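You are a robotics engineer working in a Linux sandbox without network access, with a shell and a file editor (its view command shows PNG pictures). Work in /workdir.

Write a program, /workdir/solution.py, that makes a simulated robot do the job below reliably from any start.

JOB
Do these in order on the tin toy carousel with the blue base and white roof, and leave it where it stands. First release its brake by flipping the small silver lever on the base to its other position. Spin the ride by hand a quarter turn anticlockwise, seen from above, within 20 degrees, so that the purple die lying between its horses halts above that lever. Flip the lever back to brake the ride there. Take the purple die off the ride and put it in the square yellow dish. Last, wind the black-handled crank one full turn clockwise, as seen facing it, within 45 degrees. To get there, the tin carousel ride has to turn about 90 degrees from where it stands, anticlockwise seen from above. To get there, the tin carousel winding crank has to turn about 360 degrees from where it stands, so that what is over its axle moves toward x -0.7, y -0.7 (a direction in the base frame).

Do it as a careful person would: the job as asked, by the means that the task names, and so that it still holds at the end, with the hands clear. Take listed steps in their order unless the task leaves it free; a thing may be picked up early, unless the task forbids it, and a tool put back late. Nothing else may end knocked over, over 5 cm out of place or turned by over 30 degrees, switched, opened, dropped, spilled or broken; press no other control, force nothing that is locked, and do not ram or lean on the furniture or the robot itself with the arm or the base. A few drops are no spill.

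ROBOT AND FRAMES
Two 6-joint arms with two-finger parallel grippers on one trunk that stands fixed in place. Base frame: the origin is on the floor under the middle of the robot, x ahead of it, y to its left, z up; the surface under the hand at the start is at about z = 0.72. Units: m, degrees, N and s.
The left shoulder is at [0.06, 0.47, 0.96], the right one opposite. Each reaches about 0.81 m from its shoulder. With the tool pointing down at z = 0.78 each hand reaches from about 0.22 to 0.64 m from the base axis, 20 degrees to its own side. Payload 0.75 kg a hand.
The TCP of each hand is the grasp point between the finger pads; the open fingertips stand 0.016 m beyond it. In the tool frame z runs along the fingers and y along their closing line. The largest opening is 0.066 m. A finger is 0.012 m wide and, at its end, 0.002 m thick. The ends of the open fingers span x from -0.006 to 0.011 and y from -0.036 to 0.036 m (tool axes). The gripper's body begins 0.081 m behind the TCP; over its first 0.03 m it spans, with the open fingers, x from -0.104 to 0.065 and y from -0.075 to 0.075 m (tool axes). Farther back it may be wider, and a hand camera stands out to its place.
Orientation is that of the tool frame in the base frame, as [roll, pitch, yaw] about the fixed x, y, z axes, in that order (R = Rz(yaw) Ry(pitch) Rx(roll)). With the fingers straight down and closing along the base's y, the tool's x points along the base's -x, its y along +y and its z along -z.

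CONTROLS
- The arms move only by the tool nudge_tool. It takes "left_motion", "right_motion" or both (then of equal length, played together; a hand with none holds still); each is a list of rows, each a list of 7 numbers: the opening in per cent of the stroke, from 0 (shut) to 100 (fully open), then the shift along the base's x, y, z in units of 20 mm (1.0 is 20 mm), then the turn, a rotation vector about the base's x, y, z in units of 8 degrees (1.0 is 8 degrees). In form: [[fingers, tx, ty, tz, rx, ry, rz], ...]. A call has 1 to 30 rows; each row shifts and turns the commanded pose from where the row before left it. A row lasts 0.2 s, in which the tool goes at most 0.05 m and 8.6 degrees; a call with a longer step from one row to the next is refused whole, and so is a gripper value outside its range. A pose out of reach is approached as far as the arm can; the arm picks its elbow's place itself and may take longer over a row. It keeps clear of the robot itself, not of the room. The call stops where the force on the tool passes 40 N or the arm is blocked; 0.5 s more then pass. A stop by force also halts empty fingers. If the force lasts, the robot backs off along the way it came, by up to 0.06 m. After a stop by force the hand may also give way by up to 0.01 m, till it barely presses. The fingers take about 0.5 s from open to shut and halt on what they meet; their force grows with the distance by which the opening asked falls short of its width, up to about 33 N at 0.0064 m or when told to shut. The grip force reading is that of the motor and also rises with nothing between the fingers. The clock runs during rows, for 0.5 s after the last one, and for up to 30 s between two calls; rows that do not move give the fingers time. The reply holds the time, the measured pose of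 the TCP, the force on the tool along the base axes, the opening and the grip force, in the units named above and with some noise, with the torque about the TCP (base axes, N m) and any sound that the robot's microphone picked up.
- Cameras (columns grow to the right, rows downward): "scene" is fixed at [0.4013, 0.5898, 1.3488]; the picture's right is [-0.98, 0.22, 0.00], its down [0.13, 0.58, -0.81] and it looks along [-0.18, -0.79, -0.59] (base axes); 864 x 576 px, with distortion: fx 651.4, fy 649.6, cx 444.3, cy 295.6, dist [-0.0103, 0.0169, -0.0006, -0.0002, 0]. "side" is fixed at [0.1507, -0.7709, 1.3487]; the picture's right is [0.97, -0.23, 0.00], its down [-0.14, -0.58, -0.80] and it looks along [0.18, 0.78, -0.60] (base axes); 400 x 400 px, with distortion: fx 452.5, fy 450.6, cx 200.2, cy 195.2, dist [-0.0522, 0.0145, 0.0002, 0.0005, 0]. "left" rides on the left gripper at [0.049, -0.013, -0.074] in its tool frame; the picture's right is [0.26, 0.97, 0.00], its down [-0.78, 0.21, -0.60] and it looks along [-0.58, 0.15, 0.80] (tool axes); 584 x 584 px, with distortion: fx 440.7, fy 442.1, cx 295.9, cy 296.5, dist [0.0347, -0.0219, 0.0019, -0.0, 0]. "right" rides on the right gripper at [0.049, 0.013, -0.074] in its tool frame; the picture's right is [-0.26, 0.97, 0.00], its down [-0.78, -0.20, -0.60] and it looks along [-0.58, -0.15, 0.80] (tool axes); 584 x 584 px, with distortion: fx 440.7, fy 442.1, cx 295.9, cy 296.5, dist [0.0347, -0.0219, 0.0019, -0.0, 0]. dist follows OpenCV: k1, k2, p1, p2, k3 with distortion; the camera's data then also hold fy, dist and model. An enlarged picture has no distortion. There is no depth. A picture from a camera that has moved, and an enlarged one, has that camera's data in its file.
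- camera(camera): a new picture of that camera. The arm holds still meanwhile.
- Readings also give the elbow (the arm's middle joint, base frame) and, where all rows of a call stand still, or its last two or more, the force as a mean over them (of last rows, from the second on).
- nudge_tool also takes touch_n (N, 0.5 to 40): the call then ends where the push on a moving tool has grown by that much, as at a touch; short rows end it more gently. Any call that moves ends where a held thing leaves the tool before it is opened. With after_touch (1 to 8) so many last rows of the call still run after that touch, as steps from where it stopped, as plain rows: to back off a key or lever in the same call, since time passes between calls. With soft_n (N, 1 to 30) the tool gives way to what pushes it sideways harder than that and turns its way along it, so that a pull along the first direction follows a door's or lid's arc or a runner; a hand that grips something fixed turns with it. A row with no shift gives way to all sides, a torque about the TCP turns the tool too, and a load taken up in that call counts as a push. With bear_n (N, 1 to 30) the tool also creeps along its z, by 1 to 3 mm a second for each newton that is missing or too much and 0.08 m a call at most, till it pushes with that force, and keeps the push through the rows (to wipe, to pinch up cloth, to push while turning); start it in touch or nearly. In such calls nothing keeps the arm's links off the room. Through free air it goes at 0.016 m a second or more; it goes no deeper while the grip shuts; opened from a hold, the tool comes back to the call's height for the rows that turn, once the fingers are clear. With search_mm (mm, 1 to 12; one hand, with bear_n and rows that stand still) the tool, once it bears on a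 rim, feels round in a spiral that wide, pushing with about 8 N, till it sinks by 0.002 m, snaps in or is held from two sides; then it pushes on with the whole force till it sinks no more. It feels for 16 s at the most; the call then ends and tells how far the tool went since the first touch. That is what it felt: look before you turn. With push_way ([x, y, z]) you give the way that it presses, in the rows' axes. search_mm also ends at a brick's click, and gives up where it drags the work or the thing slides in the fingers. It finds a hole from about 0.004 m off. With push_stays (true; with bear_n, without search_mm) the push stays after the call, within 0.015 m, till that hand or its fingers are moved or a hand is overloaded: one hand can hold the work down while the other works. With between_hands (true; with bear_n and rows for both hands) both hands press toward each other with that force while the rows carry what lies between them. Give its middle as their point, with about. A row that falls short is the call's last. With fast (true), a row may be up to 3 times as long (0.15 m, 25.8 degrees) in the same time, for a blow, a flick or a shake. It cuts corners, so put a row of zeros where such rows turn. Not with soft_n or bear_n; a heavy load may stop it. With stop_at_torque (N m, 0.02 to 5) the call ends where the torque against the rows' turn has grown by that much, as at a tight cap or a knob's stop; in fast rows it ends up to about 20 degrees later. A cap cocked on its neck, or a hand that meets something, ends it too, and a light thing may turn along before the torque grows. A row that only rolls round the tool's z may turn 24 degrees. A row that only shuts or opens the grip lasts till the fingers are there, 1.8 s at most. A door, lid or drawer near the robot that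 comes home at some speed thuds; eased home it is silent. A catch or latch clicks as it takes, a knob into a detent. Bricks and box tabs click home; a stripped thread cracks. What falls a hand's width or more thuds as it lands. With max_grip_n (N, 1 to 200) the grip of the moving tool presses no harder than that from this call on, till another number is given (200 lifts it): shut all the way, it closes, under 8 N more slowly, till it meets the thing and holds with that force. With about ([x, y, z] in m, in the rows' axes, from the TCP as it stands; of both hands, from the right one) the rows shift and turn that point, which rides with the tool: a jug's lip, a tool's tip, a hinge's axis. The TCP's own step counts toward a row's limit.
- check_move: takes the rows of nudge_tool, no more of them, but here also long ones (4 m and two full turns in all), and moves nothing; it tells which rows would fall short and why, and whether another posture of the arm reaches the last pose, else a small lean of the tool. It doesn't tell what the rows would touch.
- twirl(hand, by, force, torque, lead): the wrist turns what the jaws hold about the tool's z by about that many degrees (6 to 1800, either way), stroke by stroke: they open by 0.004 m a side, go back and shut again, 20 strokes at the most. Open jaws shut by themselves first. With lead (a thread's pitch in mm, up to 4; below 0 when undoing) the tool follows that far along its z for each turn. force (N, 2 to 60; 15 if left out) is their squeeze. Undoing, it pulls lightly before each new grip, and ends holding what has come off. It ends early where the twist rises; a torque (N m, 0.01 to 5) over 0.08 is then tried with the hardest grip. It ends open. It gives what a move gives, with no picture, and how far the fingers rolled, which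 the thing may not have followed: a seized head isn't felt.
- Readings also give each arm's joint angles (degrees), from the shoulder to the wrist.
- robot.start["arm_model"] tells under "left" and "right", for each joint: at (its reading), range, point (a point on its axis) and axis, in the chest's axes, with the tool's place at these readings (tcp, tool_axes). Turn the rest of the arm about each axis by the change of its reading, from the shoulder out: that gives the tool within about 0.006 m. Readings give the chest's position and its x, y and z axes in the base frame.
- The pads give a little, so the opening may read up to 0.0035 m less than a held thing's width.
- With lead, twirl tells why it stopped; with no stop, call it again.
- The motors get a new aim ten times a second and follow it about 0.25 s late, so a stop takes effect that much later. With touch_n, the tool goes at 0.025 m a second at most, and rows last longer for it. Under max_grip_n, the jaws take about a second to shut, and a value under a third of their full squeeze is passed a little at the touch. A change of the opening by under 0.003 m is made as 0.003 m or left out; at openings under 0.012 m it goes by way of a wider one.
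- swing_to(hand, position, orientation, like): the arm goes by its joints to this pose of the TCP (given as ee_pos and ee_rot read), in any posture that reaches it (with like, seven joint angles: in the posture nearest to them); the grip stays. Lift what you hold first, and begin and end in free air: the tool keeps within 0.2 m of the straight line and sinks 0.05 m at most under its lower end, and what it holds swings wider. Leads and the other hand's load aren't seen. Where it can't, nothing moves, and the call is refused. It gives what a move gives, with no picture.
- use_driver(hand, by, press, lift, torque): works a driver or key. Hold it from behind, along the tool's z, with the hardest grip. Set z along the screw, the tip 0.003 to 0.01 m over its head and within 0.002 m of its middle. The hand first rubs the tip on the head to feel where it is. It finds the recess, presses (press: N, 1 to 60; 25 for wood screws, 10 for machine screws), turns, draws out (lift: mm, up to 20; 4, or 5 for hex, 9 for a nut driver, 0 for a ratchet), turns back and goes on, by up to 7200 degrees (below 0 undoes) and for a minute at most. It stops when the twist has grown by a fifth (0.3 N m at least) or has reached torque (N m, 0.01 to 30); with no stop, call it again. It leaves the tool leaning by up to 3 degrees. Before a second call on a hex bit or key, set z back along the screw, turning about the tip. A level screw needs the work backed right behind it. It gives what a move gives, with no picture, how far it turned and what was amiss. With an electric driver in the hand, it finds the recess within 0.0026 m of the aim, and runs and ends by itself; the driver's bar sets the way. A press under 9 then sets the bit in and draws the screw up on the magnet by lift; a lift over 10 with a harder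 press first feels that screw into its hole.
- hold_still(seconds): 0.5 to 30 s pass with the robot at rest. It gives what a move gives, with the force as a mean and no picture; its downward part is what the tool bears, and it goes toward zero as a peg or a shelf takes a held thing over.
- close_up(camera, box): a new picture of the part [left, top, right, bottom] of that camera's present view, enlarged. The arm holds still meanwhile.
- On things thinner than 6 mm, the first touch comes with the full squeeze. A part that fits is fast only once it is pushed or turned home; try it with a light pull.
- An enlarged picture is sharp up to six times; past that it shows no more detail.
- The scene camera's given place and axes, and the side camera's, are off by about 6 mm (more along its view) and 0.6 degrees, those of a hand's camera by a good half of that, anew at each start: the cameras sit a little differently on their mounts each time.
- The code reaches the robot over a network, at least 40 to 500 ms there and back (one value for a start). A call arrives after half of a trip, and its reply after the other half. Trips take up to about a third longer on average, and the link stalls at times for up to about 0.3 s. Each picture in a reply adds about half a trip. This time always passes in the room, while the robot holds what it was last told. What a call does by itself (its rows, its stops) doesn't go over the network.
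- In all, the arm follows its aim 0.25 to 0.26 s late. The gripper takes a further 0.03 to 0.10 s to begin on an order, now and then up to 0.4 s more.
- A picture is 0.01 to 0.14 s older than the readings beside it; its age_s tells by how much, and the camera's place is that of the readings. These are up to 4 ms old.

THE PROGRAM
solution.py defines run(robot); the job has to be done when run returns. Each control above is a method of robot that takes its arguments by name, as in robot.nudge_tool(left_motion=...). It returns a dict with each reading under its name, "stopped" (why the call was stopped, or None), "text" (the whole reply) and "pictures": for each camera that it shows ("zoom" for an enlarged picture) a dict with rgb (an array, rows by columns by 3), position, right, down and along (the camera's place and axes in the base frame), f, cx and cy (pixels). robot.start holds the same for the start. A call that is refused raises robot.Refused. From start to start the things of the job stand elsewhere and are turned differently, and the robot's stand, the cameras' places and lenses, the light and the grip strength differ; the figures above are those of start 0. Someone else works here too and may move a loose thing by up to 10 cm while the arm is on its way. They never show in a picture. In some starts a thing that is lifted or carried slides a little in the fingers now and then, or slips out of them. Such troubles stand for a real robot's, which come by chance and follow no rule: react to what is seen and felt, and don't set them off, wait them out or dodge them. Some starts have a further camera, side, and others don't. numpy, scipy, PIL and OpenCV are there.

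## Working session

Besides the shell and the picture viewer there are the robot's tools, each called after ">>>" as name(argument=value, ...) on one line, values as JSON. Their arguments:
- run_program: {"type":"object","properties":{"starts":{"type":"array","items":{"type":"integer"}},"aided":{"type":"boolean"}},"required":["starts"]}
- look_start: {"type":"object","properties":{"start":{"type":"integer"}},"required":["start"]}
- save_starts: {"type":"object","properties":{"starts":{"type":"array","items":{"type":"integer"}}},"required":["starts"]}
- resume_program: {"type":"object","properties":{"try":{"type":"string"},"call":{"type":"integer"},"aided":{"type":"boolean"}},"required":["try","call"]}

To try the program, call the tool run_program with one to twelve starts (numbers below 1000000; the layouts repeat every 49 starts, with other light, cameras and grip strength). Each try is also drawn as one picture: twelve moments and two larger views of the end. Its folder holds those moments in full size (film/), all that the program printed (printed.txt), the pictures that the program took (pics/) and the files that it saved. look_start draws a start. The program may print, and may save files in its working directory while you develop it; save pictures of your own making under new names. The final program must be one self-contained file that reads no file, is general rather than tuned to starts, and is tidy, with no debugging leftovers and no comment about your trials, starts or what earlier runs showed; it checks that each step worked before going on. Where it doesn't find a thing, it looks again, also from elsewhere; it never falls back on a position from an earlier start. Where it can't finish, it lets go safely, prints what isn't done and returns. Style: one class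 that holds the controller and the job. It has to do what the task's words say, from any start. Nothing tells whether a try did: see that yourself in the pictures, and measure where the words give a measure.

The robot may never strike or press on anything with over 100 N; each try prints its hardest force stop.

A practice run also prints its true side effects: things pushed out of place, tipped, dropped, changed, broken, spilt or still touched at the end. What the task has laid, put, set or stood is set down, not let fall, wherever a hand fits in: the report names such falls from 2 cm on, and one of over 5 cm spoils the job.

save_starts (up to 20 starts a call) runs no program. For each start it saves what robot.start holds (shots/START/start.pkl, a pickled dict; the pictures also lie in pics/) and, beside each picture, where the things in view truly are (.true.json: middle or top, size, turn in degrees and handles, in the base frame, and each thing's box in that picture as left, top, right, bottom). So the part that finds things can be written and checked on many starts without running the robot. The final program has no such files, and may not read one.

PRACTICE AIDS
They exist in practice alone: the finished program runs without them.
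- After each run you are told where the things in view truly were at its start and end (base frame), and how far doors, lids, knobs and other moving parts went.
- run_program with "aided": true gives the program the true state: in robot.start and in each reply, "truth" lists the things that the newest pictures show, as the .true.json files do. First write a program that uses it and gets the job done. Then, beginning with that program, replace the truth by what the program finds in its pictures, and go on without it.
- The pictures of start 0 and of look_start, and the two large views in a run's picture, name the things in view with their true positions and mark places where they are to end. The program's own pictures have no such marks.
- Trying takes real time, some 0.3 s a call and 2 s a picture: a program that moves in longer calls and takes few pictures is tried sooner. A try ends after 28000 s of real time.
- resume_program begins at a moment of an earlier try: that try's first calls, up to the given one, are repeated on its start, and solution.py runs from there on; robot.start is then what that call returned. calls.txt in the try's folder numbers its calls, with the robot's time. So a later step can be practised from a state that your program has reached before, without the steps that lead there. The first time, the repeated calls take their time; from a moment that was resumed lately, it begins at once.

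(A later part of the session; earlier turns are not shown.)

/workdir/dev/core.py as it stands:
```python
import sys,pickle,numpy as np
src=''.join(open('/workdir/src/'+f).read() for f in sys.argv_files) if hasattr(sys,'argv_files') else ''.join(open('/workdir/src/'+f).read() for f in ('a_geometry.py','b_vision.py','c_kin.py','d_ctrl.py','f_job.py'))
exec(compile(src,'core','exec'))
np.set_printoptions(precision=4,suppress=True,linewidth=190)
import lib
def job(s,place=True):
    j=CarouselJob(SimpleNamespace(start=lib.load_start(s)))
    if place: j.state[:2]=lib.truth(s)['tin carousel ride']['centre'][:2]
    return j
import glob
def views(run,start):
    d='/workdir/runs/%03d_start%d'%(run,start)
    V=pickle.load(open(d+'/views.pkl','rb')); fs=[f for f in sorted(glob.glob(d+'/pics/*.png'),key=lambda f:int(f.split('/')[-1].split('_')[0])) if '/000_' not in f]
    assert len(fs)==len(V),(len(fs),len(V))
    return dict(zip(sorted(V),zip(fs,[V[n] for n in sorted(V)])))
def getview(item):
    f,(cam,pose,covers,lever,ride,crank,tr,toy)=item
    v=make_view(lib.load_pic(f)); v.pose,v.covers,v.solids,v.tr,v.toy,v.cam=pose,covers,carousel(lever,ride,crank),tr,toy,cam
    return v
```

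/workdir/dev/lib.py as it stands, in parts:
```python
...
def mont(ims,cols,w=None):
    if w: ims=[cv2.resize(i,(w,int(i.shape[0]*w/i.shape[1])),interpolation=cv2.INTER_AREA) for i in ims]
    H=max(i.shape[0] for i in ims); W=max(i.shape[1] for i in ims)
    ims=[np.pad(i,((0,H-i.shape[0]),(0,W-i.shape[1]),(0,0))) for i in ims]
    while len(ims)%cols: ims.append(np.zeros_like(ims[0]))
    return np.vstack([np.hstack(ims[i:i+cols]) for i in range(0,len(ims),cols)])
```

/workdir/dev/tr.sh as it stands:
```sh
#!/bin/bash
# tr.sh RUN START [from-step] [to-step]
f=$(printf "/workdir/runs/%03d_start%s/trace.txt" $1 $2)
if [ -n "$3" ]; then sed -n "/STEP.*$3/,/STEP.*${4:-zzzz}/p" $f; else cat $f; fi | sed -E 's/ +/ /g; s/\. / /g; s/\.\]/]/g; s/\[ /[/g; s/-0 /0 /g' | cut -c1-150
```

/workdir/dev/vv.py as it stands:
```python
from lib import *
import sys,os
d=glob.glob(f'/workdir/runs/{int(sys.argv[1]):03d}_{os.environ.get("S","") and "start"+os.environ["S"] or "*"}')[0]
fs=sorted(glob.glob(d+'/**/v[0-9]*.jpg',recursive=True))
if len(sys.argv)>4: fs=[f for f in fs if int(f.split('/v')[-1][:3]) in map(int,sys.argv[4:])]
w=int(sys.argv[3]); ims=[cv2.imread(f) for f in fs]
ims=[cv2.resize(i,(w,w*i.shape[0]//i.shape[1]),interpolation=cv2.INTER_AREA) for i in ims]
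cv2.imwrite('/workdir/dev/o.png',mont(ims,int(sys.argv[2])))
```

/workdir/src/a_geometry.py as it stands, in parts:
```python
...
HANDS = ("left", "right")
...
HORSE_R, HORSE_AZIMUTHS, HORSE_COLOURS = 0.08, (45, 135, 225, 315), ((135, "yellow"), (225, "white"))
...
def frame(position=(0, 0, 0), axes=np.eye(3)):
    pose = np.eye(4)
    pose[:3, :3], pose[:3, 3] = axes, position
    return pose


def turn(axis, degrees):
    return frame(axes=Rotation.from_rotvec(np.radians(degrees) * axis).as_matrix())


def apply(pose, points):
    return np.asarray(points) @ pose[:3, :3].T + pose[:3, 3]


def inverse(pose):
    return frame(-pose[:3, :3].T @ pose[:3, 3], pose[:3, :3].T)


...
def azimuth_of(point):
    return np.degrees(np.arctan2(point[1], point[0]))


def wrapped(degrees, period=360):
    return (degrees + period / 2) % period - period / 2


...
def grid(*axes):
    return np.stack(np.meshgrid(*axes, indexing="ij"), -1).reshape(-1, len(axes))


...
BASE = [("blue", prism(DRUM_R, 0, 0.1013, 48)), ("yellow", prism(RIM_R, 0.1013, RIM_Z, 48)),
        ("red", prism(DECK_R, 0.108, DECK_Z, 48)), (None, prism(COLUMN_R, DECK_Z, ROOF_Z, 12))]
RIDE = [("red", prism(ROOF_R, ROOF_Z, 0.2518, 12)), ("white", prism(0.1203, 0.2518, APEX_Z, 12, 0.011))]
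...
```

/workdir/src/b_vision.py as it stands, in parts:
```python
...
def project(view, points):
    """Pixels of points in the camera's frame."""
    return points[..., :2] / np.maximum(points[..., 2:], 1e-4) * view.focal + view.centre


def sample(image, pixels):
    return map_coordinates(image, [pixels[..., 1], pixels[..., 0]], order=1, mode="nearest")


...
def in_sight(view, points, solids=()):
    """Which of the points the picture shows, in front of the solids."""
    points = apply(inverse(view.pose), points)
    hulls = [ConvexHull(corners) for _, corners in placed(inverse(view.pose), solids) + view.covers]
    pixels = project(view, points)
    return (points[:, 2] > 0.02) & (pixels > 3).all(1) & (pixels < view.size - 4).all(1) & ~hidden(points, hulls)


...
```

```bash
cd /workdir/dev; ./tr.sh 22 17 | grep -v "^ look" | head -170
```

```text
STEP 0 finding the carousel
 grip 5 l F [11 -2 8] w 65.9 g 0
 plan l 30 0.0s [] merit 91.2 score 88.7 q [84 2 133 -69 43 118]
 parts Crank 0.66/0.00 ride 0.49/0.35 [11.3 -2.8 -2.4 0 ]
 grip 12 r F [10 3 8] w 65.9 g 0
 plan r 30 0.0s [] merit 86.8 score 84.9 q [92 35 94 -78 80 -16]
 parts lever -25 [1 0.7] ride 0.49/0.32 [11.9 -2.5 -2.7 0 ]
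STEP 16 releasing the brake
 plan l 24 0.0s [] merit 20.0 score 17.6 q [27 15 133 -52 -30 -60]
 grip 17 l F [1 -1 -7] w 0.0 g 24
 glide 20 21 l err [0.6 -0.3 -0.3] F [-8 8 5] w 0.0 g 24 | T lev 0 ride 0.0 crank 0 c [0.52, 0.05] y 0
 glide 22 23 l err [0.2 -0.5 -0.6] F [-10 5 7] w 0.0 g 24 | T lev 0 ride -0.0 crank 0 c [0.52, 0.05] y 0
 push 24 l 6 err [1 -1 1] F [4 -4 10] w 0.0 g 24 | T lev 0 ride 0.0 crank 0 c [0.52, 0.05] y 0
 push 25 l 10 err [1 0 1] F [11 -10 17] w 0.0 g 24 | T lev 0 ride 0.0 crank 0 c [0.52, 0.05] y 0
 push 26 l 14 err [1 0 1] F [9 -7 20] w 0.0 g 24 | T lev 0 ride 0.0 crank 0 c [0.52, 0.05] y 0
 push 27 l 17 err [1 0 1] F [13 -10 22] w 0.0 g 24 | T lev 0 ride -0.0 crank 0 c [0.52, 0.05] y 0
 plan r 49 0.0s [55 29 0.0169 0.0069] merit 6.6 score 3.3 q [62 29 116 14 -27 62]
 grip 28 r F [0 -11 3] w 40.0 g 0
 glide 33 37 r err [-0.1 -1.1 -2.2] F [6 13 -11] w 40.0 g 0 | T lev 0 ride -0.0 crank 0 c [0.52, 0.05] y 0
 glide 38 40 r err [-0.1 -1 -0.1] F [1 5 5] w 40.0 g 0 | T lev 0 ride -0.0 crank 0 c [0.52, 0.05] y 0
 push 41 r 2 err [-1 1 -1] F [8 12 -17] w 40.3 g 1 | T lev 1 ride -0.0 crank 0 c [0.52, 0.05] y 0
 push 42 r 4 err [2 0 -2] F [12 17 -19] w 40.6 g 2 | T lev 4 ride -0.0 crank 0 c [0.52, 0.05] y 0
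 push 43 r 6 err [2 2 4] F [7 9 -16] w 40.8 g 3 | T lev 22 ride -0.0 crank 0 c [0.52, 0.05] y 0
 HEARD 44 click
 push 44 r 8 err [3 4 5] F [9 16 -25] w 40.8 g 3 | T lev 50 ride 0.0 crank 0 c [0.52, 0.05] y 0
 grip 52 r F [5 12 -12] w 65.9 g 0
 plan r 30 0.0s [] merit 87.0 score 84.6 q [92 35 93 -78 80 -17]
 parts lever 25 [0 1] ride 0.47/0.32 [11.8 -2.5 -2.8 0 ]
STEP 58 turning the ride
 plan r 36 0.0s [-25 40 0] merit 30.0 score 28.4 q [65 29 65 -40 51 -123]
 grip 59 r F [0 -12 2] w 0.0 g 25
 glide 61 62 r err [-1.6 -0.9 -1.8] F [1 5 6] w 0.0 g 25 | T lev 50 ride 0.0 crank 0 c [0.52, 0.05] y 0
 push 63 r 2 err [-1 2 2] F [3 14 14] w 0.0 g 25 | T lev 50 ride -1.5 crank 0 c [0.52, 0.05] y 0
 push 64 r 4 err [-2 -1 0] F [7 18 6] w 0.0 g 25 | T lev 50 ride 21.1 crank 0 c [0.52, 0.05] y 0
 push 65 r 4 err [-2 -2 0] F [2 11 7] w 0.0 g 25 | T lev 50 ride 43.6 crank 0 c [0.52, 0.05] y 0
 push 66 r 4 err [3 -5 0] F [-11 -16 8] w 0.0 g 25 | T lev 50 ride 69.7 crank 0 c [0.52, 0.05] y 0
 push 67 r 4 err [4 -5 0] F [-12 -16 5] w 0.0 g 25 | T lev 50 ride 90.4 crank 0 c [0.52, 0.05] y 0
 grip 69 r F [-1 -2 -8] w 65.9 g 0
 plan r 30 0.0s [] merit 87.0 score 85.0 q [92 35 93 -77 80 -17]
 parts lever 25 [0 1] ride 0.49/0.30 [9 0 -5.4 -0.7]
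STEP 75 braking the ride
 plan r 49 0.0s [60 26 0.0135 0.0095] merit 6.9 score 4.5 q [59 26 118 -1 -28 76]
 grip 76 r F [1 -16 3] w 0.0 g 25
 glide 81 82 r err [-0.5 -0.6 0.1] F [-7 -11 9] w 0.0 g 25 | T lev 50 ride 89.9 crank 0 c [0.52, 0.05] y 0
 glide 83 85 r err [-0.4 -0.2 -0.3] F [8 13 -13] w 0.0 g 25 | T lev 50 ride 89.9 crank 0 c [0.52, 0.05] y 0
 push 86 r 2 err [1 0 3] F [0 -1 10] w 0.0 g 25 | T lev 47 ride 89.9 crank 0 c [0.52, 0.05] y 0
 HEARD 87 click
 push 87 r 4 err [-3 -2 -10] F [1 0 5] w 0.0 g 25 | T lev 0 ride 89.9 crank 0 c [0.52, 0.05] y 0
 grip 91 r F [7 13 -11] w 65.6 g 0
 plan r 30 0.0s [] merit 87.0 score 84.6 q [92 35 93 -78 80 -17]
 parts lever -25 [1 0.81] ride 0.49/0.31 [9.1 0 -5.4 -0.8]
STEP 95 putting the die in the dish
 overlap 96 True 478/489
 dish 96 [-119.7 -404 0 ] T [-133 -391 12]
 overlap 97 True 460/480
 dish 97 [-125.7 -399.7 0 ] T [-133 -391 12]
 plan r 110 0.0s [] merit 110.0 score 108.7 q [57 28 92 -41 85 -116]
 overlap 100 True 521/524
 dish 100 [-130.7 -392.4 0 ] T [-133 -391 12]
 plan r 30 0.0s [] merit 87.0 score 85.7 q [92 35 93 -78 80 -17]
 parts lever -25 [1 0.77] ride 0.49/0.30 [9 0 -5.2 -0.9]
 die 104 [-24.1 -9.7 123 ] yaw 33 sc 0.90 T [-24 -10 123] yaw 36
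 die 105 [-25.7 -10.1 123 ] yaw 33 sc 0.75 T [-24 -10 123] yaw 36
 dish none 104
 plan r 21 0.1s [0.1052 19 0.003 0.0054 -0.0067] merit -15.6 score -21.6 q [79 53 70 -79 71 -60]
 plan l 0 0.0s None
 grip 106 r F [-1 -14 5] w 30.6 g 0
 die 110 [-24.8 -10.1 123 ] yaw 34 sc 0.75 T [-24 -10 123] yaw 36
 glide 110 112 r err [-0.6 0.3 -2.1] F [-9 -23 6] w 30.6 g 0 | T lev 0 ride 89.8 crank 0 c [0.52, 0.05] y 0
 die 113 [-24.7 -10.1 123 ] yaw 35 sc 0.86 T [-24 -10 123] yaw 36
 glide 113 117 r err [-0.2 -0.7 -0.2] F [7 20 -6] w 30.6 g 0 | T lev 0 ride 94.4 crank 0 c [0.52, 0.05] y 0
 die 118 [-23.6 -13 123 ] yaw 40 sc 0.86 T [-23 -12 123] yaw 41
 glide 118 122 r err [-4.6 3.3 -4.1] F [-1 16 -12] w 29.0 g 0 | T lev 0 ride 95.7 crank 0 c [0.526, 0.051] y 1
SETBACK 122 <run_path>.Unfinished: the right hand is held back
STEP 123 putting the die in the dish
 grip 124 r F [4 10 -8] w 65.6 g 0
 plan r 30 0.0s [] merit 88.5 score 87.7 q [92 35 93 -78 79 -17]
 parts lever -25 [1 0.92] ride 0.52/0.33 [8.3 0 -4.6 -1.8]
 die 129 [-22.8 -12.8 123 ] yaw 38 sc 0.86 T [-23 -14 123] yaw 44
 die 130 [-24 -13.2 123 ] yaw 40 sc 0.75 T [-23 -14 123] yaw 44
 dish none 129
 plan r 21 0.0s [-0.2642 19 0.003 0.0074 -0.0029] merit -5.7 score -11.4 q [78 52 72 -80 70 -59]
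 plan l 0 0.0s None
 grip 131 r F [0 -18 4] w 31.7 g 0
 die 135 [-23.8 -13.2 123 ] yaw 41 sc 0.82 T [-23 -14 123] yaw 44
 glide 135 137 r err [1.5 -0.5 1.2] F [-8 -23 6] w 31.7 g 0 | T lev 0 ride 97.7 crank 0 c [0.526, 0.051] y 1
 die 138 [-23.4 -13.2 123 ] yaw 43 sc 0.84 T [-23 -14 123] yaw 44
 glide 138 141 r err [-0.8 0.7 -1.2] F [-1 -2 -8] w 31.7 g 0 | T lev 0 ride 98.9 crank 0 c [0.526, 0.051] y 1
 die 142 [-22.9 -13.9 123 ] yaw 44 sc 0.81 T [-22 -14 123] yaw 45
 glide 142 146 r err [-3.1 3.2 2.1] F [-14 -15 11] w 29.8 g 0 | T lev 0 ride 95.5 crank 0 c [0.536, 0.051] y 3
 grip 147 r F [2 9 5] w 0.0 g 25
 grip 148 r F [-2 -1 5] w 27.7 g 0
SETBACK 150 <run_path>.Unfinished: the die isn't in the fingers
STEP 150 putting the die in the dish
 grip 151 r F [4 19 -10] w 65.9 g 0
 plan r 30 0.0s [] merit 89.6 score 88.9 q [91 34 95 -79 78 -16]
 parts lever -25 [1 0.82] ride 0.52/0.32 [7.1 0 -3.4 -1.2]
 die 155 [-12.6 -20.1 123 ] yaw 41 sc 0.77 T [-11 -20 123] yaw 49
 die 156 [-13.3 -20.3 123 ] yaw 43 sc 0.68 T [-11 -20 123] yaw 49
 dish none 155
 plan r 3 0.0s None
 plan l 3 0.0s None
SETBACK 156 <run_path>.Unfinished: no hand gets at the die
STEP 156 putting the die in the dish
 plan r 30 0.0s [] merit 102.2 score 102.1 q [89 32 100 -82 75 -14]
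 parts lever -25 [1 0.78] ride 0.48/0.30 [8.3 0 -4.6 -1.7]
 die 159 [-11.2 -19.9 123 ] yaw 39 sc 0.83 T [-11 -20 123] yaw 48
 die 160 [-12.9 -20.3 123 ] yaw 44 sc 0.70 T [-11 -20 123] yaw 48
 dish none 159
 plan r 3 0.0s None
 plan l 3 0.0s None
SETBACK 160 <run_path>.Unfinished: no hand gets at the die
STEP 160 putting the die in the dish
 plan r 30 0.0s [] merit 97.9 score 96.5 q [87 43 65 -49 72 102]
 parts lever -25 [1 0.97] ride 0.39/0.26 [9.3 0 -5.3 -1.1]
 die 164 [-9 -20.2 123 ] yaw 65 sc 0.74 T [-11 -20 123] yaw 48
 die 165 [-10.4 -20.6 123 ] yaw 55 sc 0.79 T [-11 -20 123] yaw 48
 dish none 164
 plan r 4 0.0s None
 plan l 4 0.0s None
SETBACK 165 <run_path>.Unfinished: no hand gets at the die
STEP 165 putting the die in the dish
 plan r 30 0.0s [] merit 111.3 score 110.0 q [91 49 66 -71 92 -27]
 parts lever -25 [1 1] ride 0.62/0.36 [8.5 0 -5 -1.2]
 die 169 [-12 -19.8 123 ] yaw 57 sc 0.84 T [-11 -20 123] yaw 48
 die 170 [-13.3 -20.1 123 ] yaw 46 sc 0.68 T [-11 -20 123] yaw 48
 dish none 169
 plan r 5 0.0s [-0.2474 25 0.003 -0.0006 -0.0061] merit -17.2 score -22.0 q [74 48 76 -77 62 -63]
 plan l 0 0.0s None
 grip 171 r F [1 -2 3] w 31.0 g 0
 die none 175
 glide 175 179 r err [-1.1 1.6 -1 ] F [-10 -23 5] w 31.0 g 0 | T lev 0 ride 102.5 crank 0 c [0.538, 0.053] y 3
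 die 180 [-12.2 -21 123 ] yaw 49 sc 0.77 T [-11 -20 123] yaw 48
 glide 180 182 r err [-0.3 -0.4 -1.7] F [-12 -26 6] w 30.6 g 0 | T lev 0 ride 107.0 crank 0 c [0.538, 0.053] y 3
 die 183 [-10.2 -22.8 123 ] yaw 53 sc 0.79 T [-9 -22 123] yaw 53
 glide 183 187 r err [-3.1 3.3 -2.3] F [6 20 -10] w 29.3 g 0 | T lev 0 ride 108.1 crank 0 c [0.552, 0.057] y 4
 grip 188 r F [2 3 -8] w 0.0 g 26
 grip 189 r F [3 6 -8] w 16.2 g 0
SETBACK 191 <run_path>.Unfinished: the die isn't in the fingers
```

```bash
cd /workdir/dev; ./tr.sh 22 5 releas turning
```

```text
STEP 13 releasing the brake
 plan l 24 0.0s [] merit 20.0 score 17.9 q [15 19 126 109 34 -49]
 grip 14 l F [1 1 -8] w 0.0 g 22
 look 17 l m 0.87 h 132 jump [1.9 -5.2 -1.9] 1.2 ride -0.4 crank 1 yaw -0.3 | T lev 0 ride 0.0 crank 0 c [0.57, 0.1] y 0
 glide 17 18 l err [1.6 0.6 -1 ] F [-9 5 6] w 0.0 g 22 | T lev 0 ride 0.0 crank 0 c [0.57, 0.1] y 0
 look 19 l m 0.90 h 99 jump [1 -0.9 -1 ] 0.1 ride -0.4 crank 1 yaw -0.3 | T lev 0 ride 0.0 crank 0 c [0.57, 0.1] y 0
 glide 19 20 l err [0.3 0.1 -0.7] F [2 0 8] w 0.0 g 21 | T lev 0 ride 0.0 crank 0 c [0.57, 0.1] y 0
 push 21 l 6 err [0 0 1] F [-4 3 14] w 0.0 g 22 | T lev 0 ride -0.0 crank 0 c [0.57, 0.1] y 0
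 push 22 l 10 err [1 0 1] F [-6 5 20] w 0.0 g 21 | T lev 0 ride 0.0 crank 0 c [0.57, 0.1] y 0
 push 23 l 14 err [1 0 1] F [12 -6 22] w 0.0 g 21 | T lev 0 ride 0.0 crank 0 c [0.57, 0.1] y 0
 push 24 l 17 err [0 0 1] F [10 -8 25] w 0.0 g 22 | T lev 0 ride 0.0 crank 0 c [0.57, 0.1] y 0
 plan r 49 0.3s [40 26 0.0137 0.0056] merit 2.0 score -2.7 q [68 40 97 -124 30 -156]
 grip 25 r F [-2 -14 4] w 40.0 g 0
 look 30 r m 0.76 h 218 jump [-1.7 -4.1 -1.7] 0.6 ride -0.2 crank 0 yaw -0.1 | T lev 0 ride 0.0 crank 0 c [0.57, 0.1] y 0
 glide 30 34 r err [-0.5 -1.3 -2.6] F [8 16 -12] w 40.0 g 0 | T lev 0 ride 0.0 crank 0 c [0.57, 0.1] y 0
 look 35 r m 0.42 h 100 jump [0.1 0.2 0 ] 0.1 ride -0.2 crank 0 yaw -0.1 | T lev 0 ride 0.0 crank 0 c [0.57, 0.1] y 0
SETBACK 35 <run_path>.Unfinished: the carousel isn't where it was
STEP 39 releasing the brake
 grip 46 l F [0 -2 -8] w 66.0 g 0
 plan l 31 0.0s [] merit 98.4 score 96.0 q [80 11 121 -62 51 119]
 look 49 l m 0.78 h 307 jump [4.7 -8.2 1.3] 0.3 ride -0.2 crank 1 yaw -0.2 | T lev 0 ride 0.0 crank 0 c [0.57, 0.1] y 0
 parts Crank 0.59/0.01 ride 0.56/0.42 [9.9 -2.3 -3 0 ]
 look 50 l m 0.79 h 310 jump [-0.8 -0.4 -0.2] 0.6 ride -0.2 crank 1 yaw -0.2 | T lev 0 ride 0.0 crank 0 c [0.57, 0.1] y 0
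 grip 53 r F [10 1 7] w 66.0 g 0
 plan r 31 0.0s [] merit 91.7 score 89.6 q [86 42 80 -80 76 -23]
 look 56 r m 0.90 h 294 jump [-0.3 -1.5 -0.5] 0.3 ride -0.2 crank 1 yaw -0.1 | T lev 0 ride 0.0 crank 0 c [0.57, 0.1] y 0
 parts lever -25 [1 0.88] ride 0.68/0.44 [8.9 -2.2 -3 0 ]
 look 57 r m 0.91 h 296 jump [0.1 0.2 0.2] 0.2 ride -0.2 crank 1 yaw -0.1 | T lev 0 ride 0.0 crank 0 c [0.57, 0.1] y 0
 plan l 24 0.0s [] merit 20.2 score 17.9 q [16 18 128 -68 -34 -51]
 grip 58 l F [2 1 -6] w 0.0 g 21
 look 61 l m 0.82 h 121 jump [-0.1 0.8 -2.1] 0.3 ride -0.2 crank 0 yaw -0.1 | T lev 0 ride 0.0 crank 0 c [0.57, 0.1] y 0
 glide 61 62 l err [0.2 0.5 1.9] F [-9 5 5] w 0.0 g 21 | T lev 0 ride 0.0 crank 0 c [0.57, 0.1] y 0
 look 63 l m 0.75 h 77 jump [0 -0.6 -0.6] 0.1 ride -0.2 crank 0 yaw -0.0 | T lev 0 ride 0.0 crank 0 c [0.57, 0.1] y 0
 glide 63 64 l err [0.5 0.5 0.6] F [-10 4 6] w 0.0 g 21 | T lev 0 ride 0.0 crank 0 c [0.57, 0.1] y 0
 push 65 l 6 err [1 1 -0] F [-10 4 16] w 0.0 g 21 | T lev 0 ride 0.0 crank 0 c [0.57, 0.1] y 0
 push 66 l 10 err [1 0 -0] F [9 -2 18] w 0.0 g 21 | T lev 0 ride 0.0 crank 0 c [0.57, 0.1] y 0
 push 67 l 14 err [-2 2 -0] F [13 -5 9] w 0.0 g 21 | T lev 0 ride -0.0 crank 0 c [0.57, 0.1] y 0
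 push 68 l 17 err [-2 2 -1] F [-5 3 30] w 0.0 g 21 | T lev 0 ride -0.0 crank 0 c [0.57, 0.1] y 0
 plan r 49 0.2s [35 29 0.0199 0.0055] merit 2.7 score -3.3 q [69 42 91 75 -31 1]
 grip 69 r F [0 -20 4] w 40.0 g 0
 look 75 r m 0.80 h 238 jump [1.1 -1.4 0.4] 0.4 ride -0.2 crank 0 yaw -0.0 | T lev 0 ride -0.0 crank 0 c [0.57, 0.1] y 0
 glide 75 77 r err [-1 0.8 -0.7] F [-6 -14 9] w 40.0 g 0 | T lev 0 ride -0.0 crank 0 c [0.57, 0.1] y 0
 look 78 r m 0.46 h 109 jump [0.2 -0.7 -0.8] 0.2 ride -0.2 crank 0 yaw -0.0 | T lev 0 ride -0.0 crank 0 c [0.57, 0.1] y 0
 glide 78 82 r err [-0.1 -0.3 -1.1] F [0 -1 -6] w 40.0 g 0 | T lev 0 ride -0.0 crank 0 c [0.57, 0.1] y 0
 push 83 r 2 err [2 -1 0] F [10 18 -16] w 40.5 g 1 | T lev 2 ride -0.0 crank 0 c [0.57, 0.1] y 0
 push 84 r 4 err [3 -1 1] F [11 18 -18] w 40.8 g 2 | T lev 12 ride -0.0 crank 0 c [0.57, 0.1] y 0
 STOPPED 85 stopped in row 3 (right hand): the force on the tool passed its limit at 40 N (the readings are from after the
 push 85 r 6 err [5 -1 -2] F [0 1 -0] w 40.5 g 2 | T lev 19 ride -0.0 crank 0 c [0.57, 0.1] y 0
 STOPPED 86 stopped in row 4 (right hand): the force on the tool passed its limit at 40 N (the readings are from after the
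 HEARD 86 click
 push 86 r 8 err [7 3 3] F [0 0 -1] w 40.0 g 0 | T lev 50 ride 0.0 crank 0 c [0.57, 0.1] y 0
 grip 94 r F [5 12 -10] w 66.0 g 0
 plan r 29 0.0s [] merit 94.6 score 92.9 q [82 34 85 122 -60 -130]
 look 97 r m 0.77 h 222 jump [-0.4 -0.7 0.8] 0.4 ride -0.2 crank 0 yaw -0.4 | T lev 50 ride -0.0 crank 0 c [0.57, 0.1] y 0
 parts lever 25 [0.38 0.98] ride 0.49/0.23 [8.9 -2 -3 0 ]
 look 98 r m 0.77 h 224 jump [-0.2 -0.2 0.1] 0.0 ride -0.1 crank 0 yaw -0.4 | T lev 50 ride -0.0 crank 0 c [0.57, 0.1] y 0
STEP 98 turning the ride
```

```bash
cd /workdir/dev; S=17 python vv.py 22 3 520 104 110 113 118 142 183; cat t27.py
```

```text
from core import *
rows=[]
for s in range(39):
    t=lib.truth(s)
    if 'game die' not in t: print(s,'no die'); continue
    c=np.array(t['tin carousel ride']['centre'][:2]); d=np.array(t['game die']['centre'][:2])-c
    die=turn(Z,90)@frame((*d,0.123))@turn(Z,t['game die']['yaw'])
    best=None
    for heading,pitch,depth in grid(np.arange(-40,41,4),(19,22,25),(0.004,)):
        slant=np.radians(wrapped(heading-azimuth_of(die[:3,0]),90)); op=0.0175*(np.cos(slant)+abs(np.sin(slant)))-0.002*abs(np.sin(2*slant))+0.008
        g=pad_pose(die[:3,3]+0.004*Z,heading,pitch,0,depth)
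        poses=[frame(polar(-b,heading,0.1*b))@g for b in (0.04,0.02,0.01,0)]
        f=np.concatenate([apply(p,finger_points(op)) for p in poses]); b=np.concatenate([apply(p,HAND_BODY) for p in poses])
        r=(horse_distance(f,90).min(),carousel_distance(f,0).min(),horse_distance(b,90).min(),carousel_distance(b,0).min())
        m=min(r[0],r[1],r[2],r[3])
        if best is None or m>best[0]: best=(m,heading,pitch,op,np.array(r)*1e3)
    rows.append((best[0],s,c,die[:2,3]*1e3,azimuth_of(die[:3,0])%90,best))
for m,s,c,d,y,b in sorted(rows,key=lambda r:r[0]): print('%2d'%s,c,d.round(),'yaw %2.0f'%y,'head %3d pitch %d open %.0f'%(b[1],b[2],b[3]*1e3),b[4].round(1))
```

View /workdir/dev/o.png

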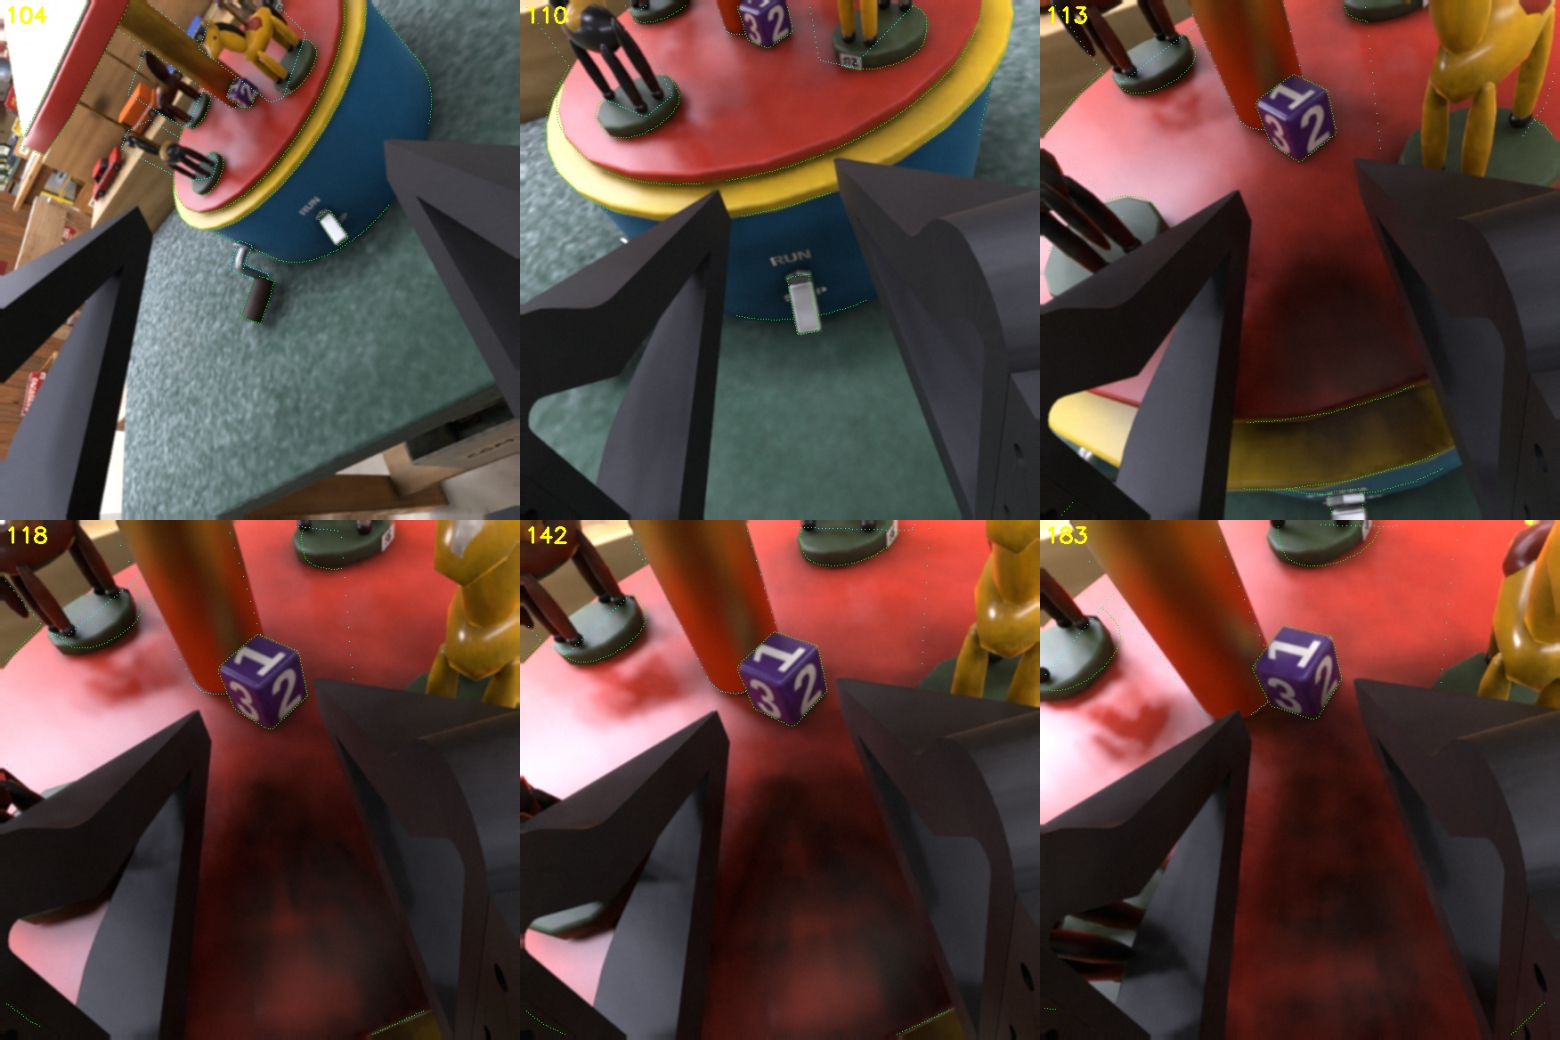

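```bash
cd /workdir/dev; python t27.py
```

```text
19 [ 0.47 -0.05] [-36.  17.] yaw 17 head  20 pitch 19 open 26 [-3.9  3.   1.5  9.8]
37 [0.52 0.05] [-30. -17.] yaw 48 head -16 pitch 19 open 30 [-3.5  3.  14.8  6.6]
17 [0.52 0.05] [-24. -10.] yaw 35 head  -8 pitch 22 open 31 [-3.5  2.2  5.6  6.8]
14 [0.52 0.  ] [-47.  16.] yaw 30 head  20 pitch 19 open 28 [-2.3  3.   9.9 13.2]
35 [ 0.52 -0.05] [-60.  19.] yaw 66 head  24 pitch 22 open 31 [-2.1  5.  16.6  9.1]
30 [ 0.52 -0.05] [-32.  -2.] yaw 40 head   0 pitch 19 open 31 [-1.8  3.   9.7 12.3]
20 [0.57 0.  ] [-43.  11.] yaw 89 head  12 pitch 19 open 28 [-1.2  3.  12.9 13.2]
36 [ 0.52 -0.05] [-62.  17.] yaw 81 head  28 pitch 19 open 31 [-0.6  3.  17.5 15.1]
27 [ 0.52 -0.05] [-43.  10.] yaw  3 head  12 pitch 19 open 27 [-0.3  3.  12.6 13.2]
 2 [0.52 0.  ] [-38.   0.] yaw 11 head   0 pitch 19 open 28 [ 0.3  3.  15.9 13.2]
 6 [ 0.52 -0.05] [-37.  -2.] yaw  1 head   0 pitch 19 open 26 [ 0.3  3.  14.3 13.2]
26 [ 0.57 -0.05] [-38.   0.] yaw  1 head   0 pitch 19 open 26 [ 0.3  3.  15.9 13.2]
22 [0.52 0.05] [-51.  10.] yaw 15 head  12 pitch 19 open 26 [ 0.7  3.  20.3 15.2]
 5 [0.57 0.1 ] [-52. -18.] yaw 80 head -24 pitch 19 open 28 [ 1.3  3.  25.4 13.2]
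15 [ 0.52 -0.1 ] [-60. -15.] yaw 17 head -24 pitch 19 open 31 [ 2.2  3.  32.4 15.8]
24 [0.57 0.  ] [-44.  -3.] yaw 55 head   0 pitch 19 open 30 [ 2.5  3.  20.6 13.7]
32 [ 0.47 -0.05] [-72.  19.] yaw 75 head  32 pitch 19 open 31 [ 2.7  3.  23.  16.8]
 0 [0.52 0.  ] [-49.   4.] yaw 51 head   8 pitch 19 open 31 [ 3.3  3.  20.6 15.3]
 4 [0.57 0.  ] [-54.   9.] yaw 28 head  16 pitch 19 open 28 [ 3.1  3.  19.8 16.1]
28 [0.52 0.  ] [-49.  -1.] yaw  6 head  -4 pitch 19 open 28 [ 3.3  3.  28.1 15.8]
31 [0.57 0.  ] [-49.   5.] yaw 41 head  12 pitch 19 open 30 [ 3.3  3.  18.2 14.8]
 7 [ 0.52 -0.05] [-71.  15.] yaw 55 head  28 pitch 19 open 30 [ 3.8  3.2 25.8 17.9]
21 [ 0.52 -0.05] [-57.   7.] yaw 62 head   8 pitch 19 open 31 [ 3.6  3.2 28.2 17.4]
 9 [0.52 0.05] [-64. -14.] yaw 45 head -28 pitch 22 open 29 [ 4.1  5.  30.9 10.2]
 1 [ 0.52 -0.05] [-63.  -8.] yaw 21 head -20 pitch 22 open 31 [ 5.9  5.  37.3 12.7]
 3 [0.52 0.  ] [-102.  -11.] yaw 55 head -40 pitch 22 open 27 [25.8  5.  55.3 20.8]
 8 [ 0.52 -0.1 ] [-65.  -5.] yaw 26 head -20 pitch 22 open 31 [ 5.2  5.  39.2 13.5]
10 [ 0.57 -0.05] [-67.   1.] yaw 41 head -12 pitch 22 open 31 [ 5.9  5.  47.  16.4]
11 [0.57 0.  ] [-83.  16.] yaw 11 head  -8 pitch 22 open 29 [ 5.4  5.  64.3 23. ]
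12 [0.52 0.  ] [-94.  12.] yaw  1 head -40 pitch 22 open 31 [ 7.3  5.  56.5 21.7]
13 [ 0.52 -0.1 ] [-76.  -6.] yaw 77 head -32 pitch 22 open 29 [ 5.6  5.  39.6 14.7]
16 [0.52 0.05] [-102.    8.] yaw 51 head -40 pitch 22 open 26 [18.6  5.  61.  24.1]
18 [ 0.52 -0.05] [-76.  -1.] yaw 83 head -28 pitch 22 open 29 [ 5.9  5.  43.8 16.6]
23 [ 0.52 -0.05] [-74.  -3.] yaw 33 head -24 pitch 22 open 30 [ 7.7  5.  44.5 16.5]
25 [ 0.52 -0.1 ] [-86. -19.] yaw 22 head -40 pitch 22 open 30 [13.   5.  39.4 13.6]
29 [ 0.57 -0.1 ] [-103.  -18.] yaw 57 head -40 pitch 22 open 27 [29.4  5.  53.3 20.5]
33 [ 0.52 -0.1 ] [-96.  13.] yaw  7 head -40 pitch 22 open 31 [ 8.8  5.  58.6 22.6]
34 [ 0.52 -0.05] [-68. -11.] yaw 46 head -28 pitch 22 open 29 [ 5.5  5.  34.7 12.6]
38 [0.52 0.  ] [-95.  13.] yaw 49 head -40 pitch 22 open 26 [10.1  5.  57.8 22.3]
```

```bash
cd /workdir/src; head -30 e11.py; ls /workdir/runs | tail -30; sed -n 88,100p /workdir/runs/022_start17/calls.txt | cut -c1-200; ls /workdir/runs/022_start17; cat ../dev/lib.py
```

```text
def exp(j):
    c=j.robot.tr['tin carousel ride']['centre']; j.state[:2]=c[:2]
    R,L=j.arms['right'],j.arms['left']
    for a in (R,L): j.swing(a,j.PARK)
    arm=L
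    mid=apply(j.toy(),[0,0,.11])
    print(j.face(L,mid,.38,(150,165,180),(20,30))); j.show(L,'face'); j.look(L)
    print(j.face(R,mid,.36,(200,215),(15,25))); j.look(R)
    def mk(az,aside,p,roll):
        def pose(lift=0,out=0): return j.toy()@tool_pose(polar(.122+out,az,RIM_Z+lift),az+180+aside,p,roll)@frame((-.003,0,-.016))
        return SimpleNamespace(pose=pose,name=(az,aside,p,roll),poses=[pose(.03,.05),pose(.01),pose(0)])
    plans=[mk(az,a,p,r) for az in (205,220) for a in (0,20) for p in (35,45,55) for r in (0,90,-90,180)]
    merit,hp,q=j.choose(R,plans,lambda plan,path:min(.02,*[j.room(R,x,0)[0] for x in path])-0.0001*plan.name[0]+.0002*plan.name[2]-.002*abs(np.sin(np.radians(plan.name[3]+90))))
    print(merit,hp.name,np.degrees(q).round())
    j.grip(R,0); j.travel(R,q); j.look(R); j.glide(R,hp.pose(.008),tolerance=.002); j.look(R); j.glide(R,hp.pose(.002),tolerance=.002); j.show(R,'over',hp.pose())
    q=solve(R,hp.pose(),j.true_joints(R))
    j.follow(R,[q,q,q],[-7*Z,-14*Z,-20*Z]); j.show(R,'press',hp.pose()); print(j.robot.truth()); j.look(R)
    def make(p,lean,roll):
        axes=(crank_frame(0)@turn(X,lean)@tool_pose((0,0,0),180,p,roll))[:3,:3]
        def pose(a,back=0):
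            return j.toy()@frame(apply(crank_frame(a),(0.175,0,-CRANK_THROW)),axes)@frame((-0.003,0,-0.007-back))
        return SimpleNamespace(pose=pose,name=(p,lean,roll),poses=[pose(0,.1),pose(0),pose(90),pose(180),pose(270)])
    plans=[make(p,l,0) for p in (55,60,65) for l in (-20,)]
    merit,plan,q=j.choose(L,plans,lambda plan,path:min(.025,*[j.room(L,x,.034,False)[0] for x in path[::3]]))
    print(merit,plan.name,np.degrees(q).round())
    j.grip(L,.036); j.travel(L,q); j.look(L)
    j.glide(L,plan.pose(0,.04),tolerance=.003); j.look(L)
    j.glide(L,plan.pose(0,0),.006,tolerance=.002); j.show(L,'at',plan.pose(0)); j.look(L)
    j.grip(L,0,max_grip_n=15); j.show(L,'grip',plan.pose(0)); print(j.reply['left_grip_force'])
    def where():
003_start18
004_start18
005_start18
005_start4
006_start0
006_start11
006_start2
007_start0
008_start0
009_start0
010_start0
011_start0
012_start0
013_start0
014_start0
015_start0
016_start0
017_start0
018_start0
019_start0
020_start0
020_start19
020_start5
021_start0
021_start17
021_start5
022_start17
022_start5
88 155.8 s nudge_tool
89 157.9 s nudge_tool
90 160.6 s nudge_tool
91 162.9 s nudge_tool
92 165.5 s swing_to
93 167.7 s swing_to
94 168.0 s camera
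95 169.1 s camera
96 169.9 s camera
97 170.6 s camera
98 173.1 s swing_to
99 174.8 s swing_to
100 175.2 s camera
calls.txt
film
film.png
log.pkl
pics
printed.txt
solution.py
trace.txt
v003.jpg
v004.jpg
v008.jpg
v009.jpg
v015.jpg
v016.jpg
v020.jpg
v022.jpg
v033.jpg
v038.jpg
v057.jpg
v058.jpg
v074.jpg
v075.jpg
v081.jpg
v083.jpg
v094.jpg
v095.jpg
v096.jpg
v097.jpg
v100.jpg
v103.jpg
v104.jpg
v105.jpg
v110.jpg
v113.jpg
v118.jpg
v128.jpg
v129.jpg
v130.jpg
v135.jpg
v138.jpg
v142.jpg
v154.jpg
v155.jpg
v156.jpg
v158.jpg
v159.jpg
v160.jpg
v163.jpg
v164.jpg
v165.jpg
v168.jpg
v169.jpg
v170.jpg
v175.jpg
v180.jpg
v183.jpg
views.pkl
import pickle, json, glob, numpy as np, cv2
from scipy.spatial.transform import Rotation as Rot
def load_start(s): return pickle.load(open(f'/workdir/shots/{s}/start.pkl','rb'))
def truth(s):
    th={}
    for f in glob.glob(f'/workdir/shots/{s}/pics/*.true.json'):
        for t in json.load(open(f))['things']: th[t['name']]=t
    return th
def load_pic(path):
    p=json.load(open(path.replace('.png','.json')))
    p={k:(np.array(v) if isinstance(v,list) else v) for k,v in p.items()}
    p['rgb']=cv2.imread(path)[:,:,::-1].copy()
    return p
def camR(p): return np.array([p['right'],p['down'],p['along']]).T
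def proj(p,X):
    X=np.asarray(X,float)
    d=(X-p['position'])@camR(p)
    x=d[...,0]/d[...,2]; y=d[...,1]/d[...,2]
    if 'dist' in p:
        k1,k2,p1,p2,k3=p['dist']; r2=x*x+y*y; s=1+k1*r2+k2*r2*r2+k3*r2**3
        x,y=x*s+2*p1*x*y+p2*(r2+2*x*x), y*s+p1*(r2+2*y*y)+2*p2*x*y
    return np.stack([p['cx']+p['f']*x,p['cy']+p.get('fy',p['f'])*y],-1)
def ray(p,uv):
    uv=np.asarray(uv,float).reshape(-1,1,2)
    K=np.array([[p['f'],0,p['cx']],[0,p.get('fy',p['f']),p['cy']],[0,0,1]])
    n=cv2.undistortPoints(uv,K,np.array(p.get('dist',np.zeros(5)),float)).reshape(-1,2)
    d=np.c_[n,np.ones(len(n))]@camR(p).T
    return d/np.linalg.norm(d,axis=1,keepdims=True)
def onz(p,uv,z):
    d=ray(p,uv); return p['position']+d*((z-p['position'][2])/d[:,2])[:,None]
def circ(c,r,z,n=72,a0=0):
    a=a0+np.linspace(0,2*np.pi,n+1)
    return np.c_[c[0]+r*np.cos(a),c[1]+r*np.sin(a),np.full(n+1,z)]
def draw(im,p,X,col,s=1,closed=False):
    u=(proj(p,X)+0.5)*s-0.5
    cv2.polylines(im,[np.round(u*16).astype(np.int32)],closed,col,1,cv2.LINE_AA,4)
def mont(ims,cols,w=None):
    if w: ims=[cv2.resize(i,(w,int(i.shape[0]*w/i.shape[1])),interpolation=cv2.INTER_AREA) for i in ims]
    H=max(i.shape[0] for i in ims); W=max(i.shape[1] for i in ims)
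    ims=[np.pad(i,((0,H-i.shape[0]),(0,W-i.shape[1]),(0,0))) for i in ims]
    while len(ims)%cols: ims.append(np.zeros_like(ims[0]))
    return np.vstack([np.hstack(ims[i:i+cols]) for i in range(0,len(ims),cols)])
```

```bash
cd /workdir/dev; cat > t31.py <<'EOF'
from core import *
import os
xs=np.arange(-0.03,0.0301,0.001); ys=np.arange(-0.05,0.0501,0.001); zs=np.array([0.117,0.123,0.13,0.137,0.144,0.151,0.158,0.165,0.172,0.18,0.188])
P=grid(zs,xs,ys)[:,[1,2,0]]
acc={a:np.zeros(len(P)) for a in (45,135)}; cnt={a:np.zeros(len(P)) for a in (45,135)}
used=0
for run,s in ((17,0),(21,0),(21,5),(21,17),(20,19),(22,5),(22,17),(20,5)):
    try: V=views(run,s)
    except Exception as e: print(run,s,e); continue
    seen=[]
    for n in V:
        cam,pose,cov,lever,ride,crank,tr,toy=V[n][1]
        if cam not in HANDS or n-1 not in V and np.linalg.norm(pose[:3,3])>0.33: continue
        if abs(tr['tin carousel ride']['now']-ride)>1.5: continue
        key=np.r_[pose[:3,3],ride/500]
        if any(np.linalg.norm(key-k)<0.02 for k in seen): continue
        seen.append(key); v=getview(V[n]); used+=1
        rgb=cv2.GaussianBlur(v.rgb.astype(np.float32),(0,0),0.7); r,g,b=cv2.split(rgb); top=rgb.max(2)+15
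        for a in acc:
            Q=apply(turn(Z,ride+a)@frame(HORSE_R*X),P)
            if abs(wrapped(ride+a-azimuth_of(pose[:3,3])))>110: continue
            ok=in_sight(v,Q,[RIDE[0],RIDE[1],BASE[3]])
            px=project(v,apply(inverse(v.pose),Q))
            # background: bright red deck or blue base or yellow rim for the dark horse
            red=((r-np.maximum(g,b))/top>0.3)&(top>90)
            if a==135: bg=~(((np.minimum(r,g)-b)/top>0.2)&(g>0.55*r))
            else: bg=(top>100)
            m=sample(bg.astype(np.float32),px)
            acc[a]+=ok*m; cnt[a]+=ok
print(used)
rows=[]
for a in acc:
    f=(1-acc[a]/np.maximum(cnt[a],1)).reshape(len(zs),len(xs),len(ys)); ims=[]
    for z,sl in zip(zs,f):
        im=cv2.applyColorMap(np.uint8(np.clip((sl-0.4)/0.6,0,1)*255),cv2.COLORMAP_INFERNO); im=cv2.resize(im,None,fx=4,fy=4,interpolation=cv2.INTER_NEAREST)
        for k in range(0,101,10): cv2.line(im,(k*4+2,0),(k*4+2,244),(0,160,0) if k==50 else (60,60,60),1)
        for k in range(0,61,10): cv2.line(im,(0,k*4+2),(404,k*4+2),(0,160,0) if k==30 else (60,60,60),1)
        cv2.putText(im,'%d z%.0f'%(a,z*1e3),(5,20),0,0.6,(255,255,255),1); ims.append(im)
    rows+=ims+[ims[0]*0]
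cv2.imwrite('o.png',lib.mont(rows,4))
EOF
python t31.py
```

```text
102
```

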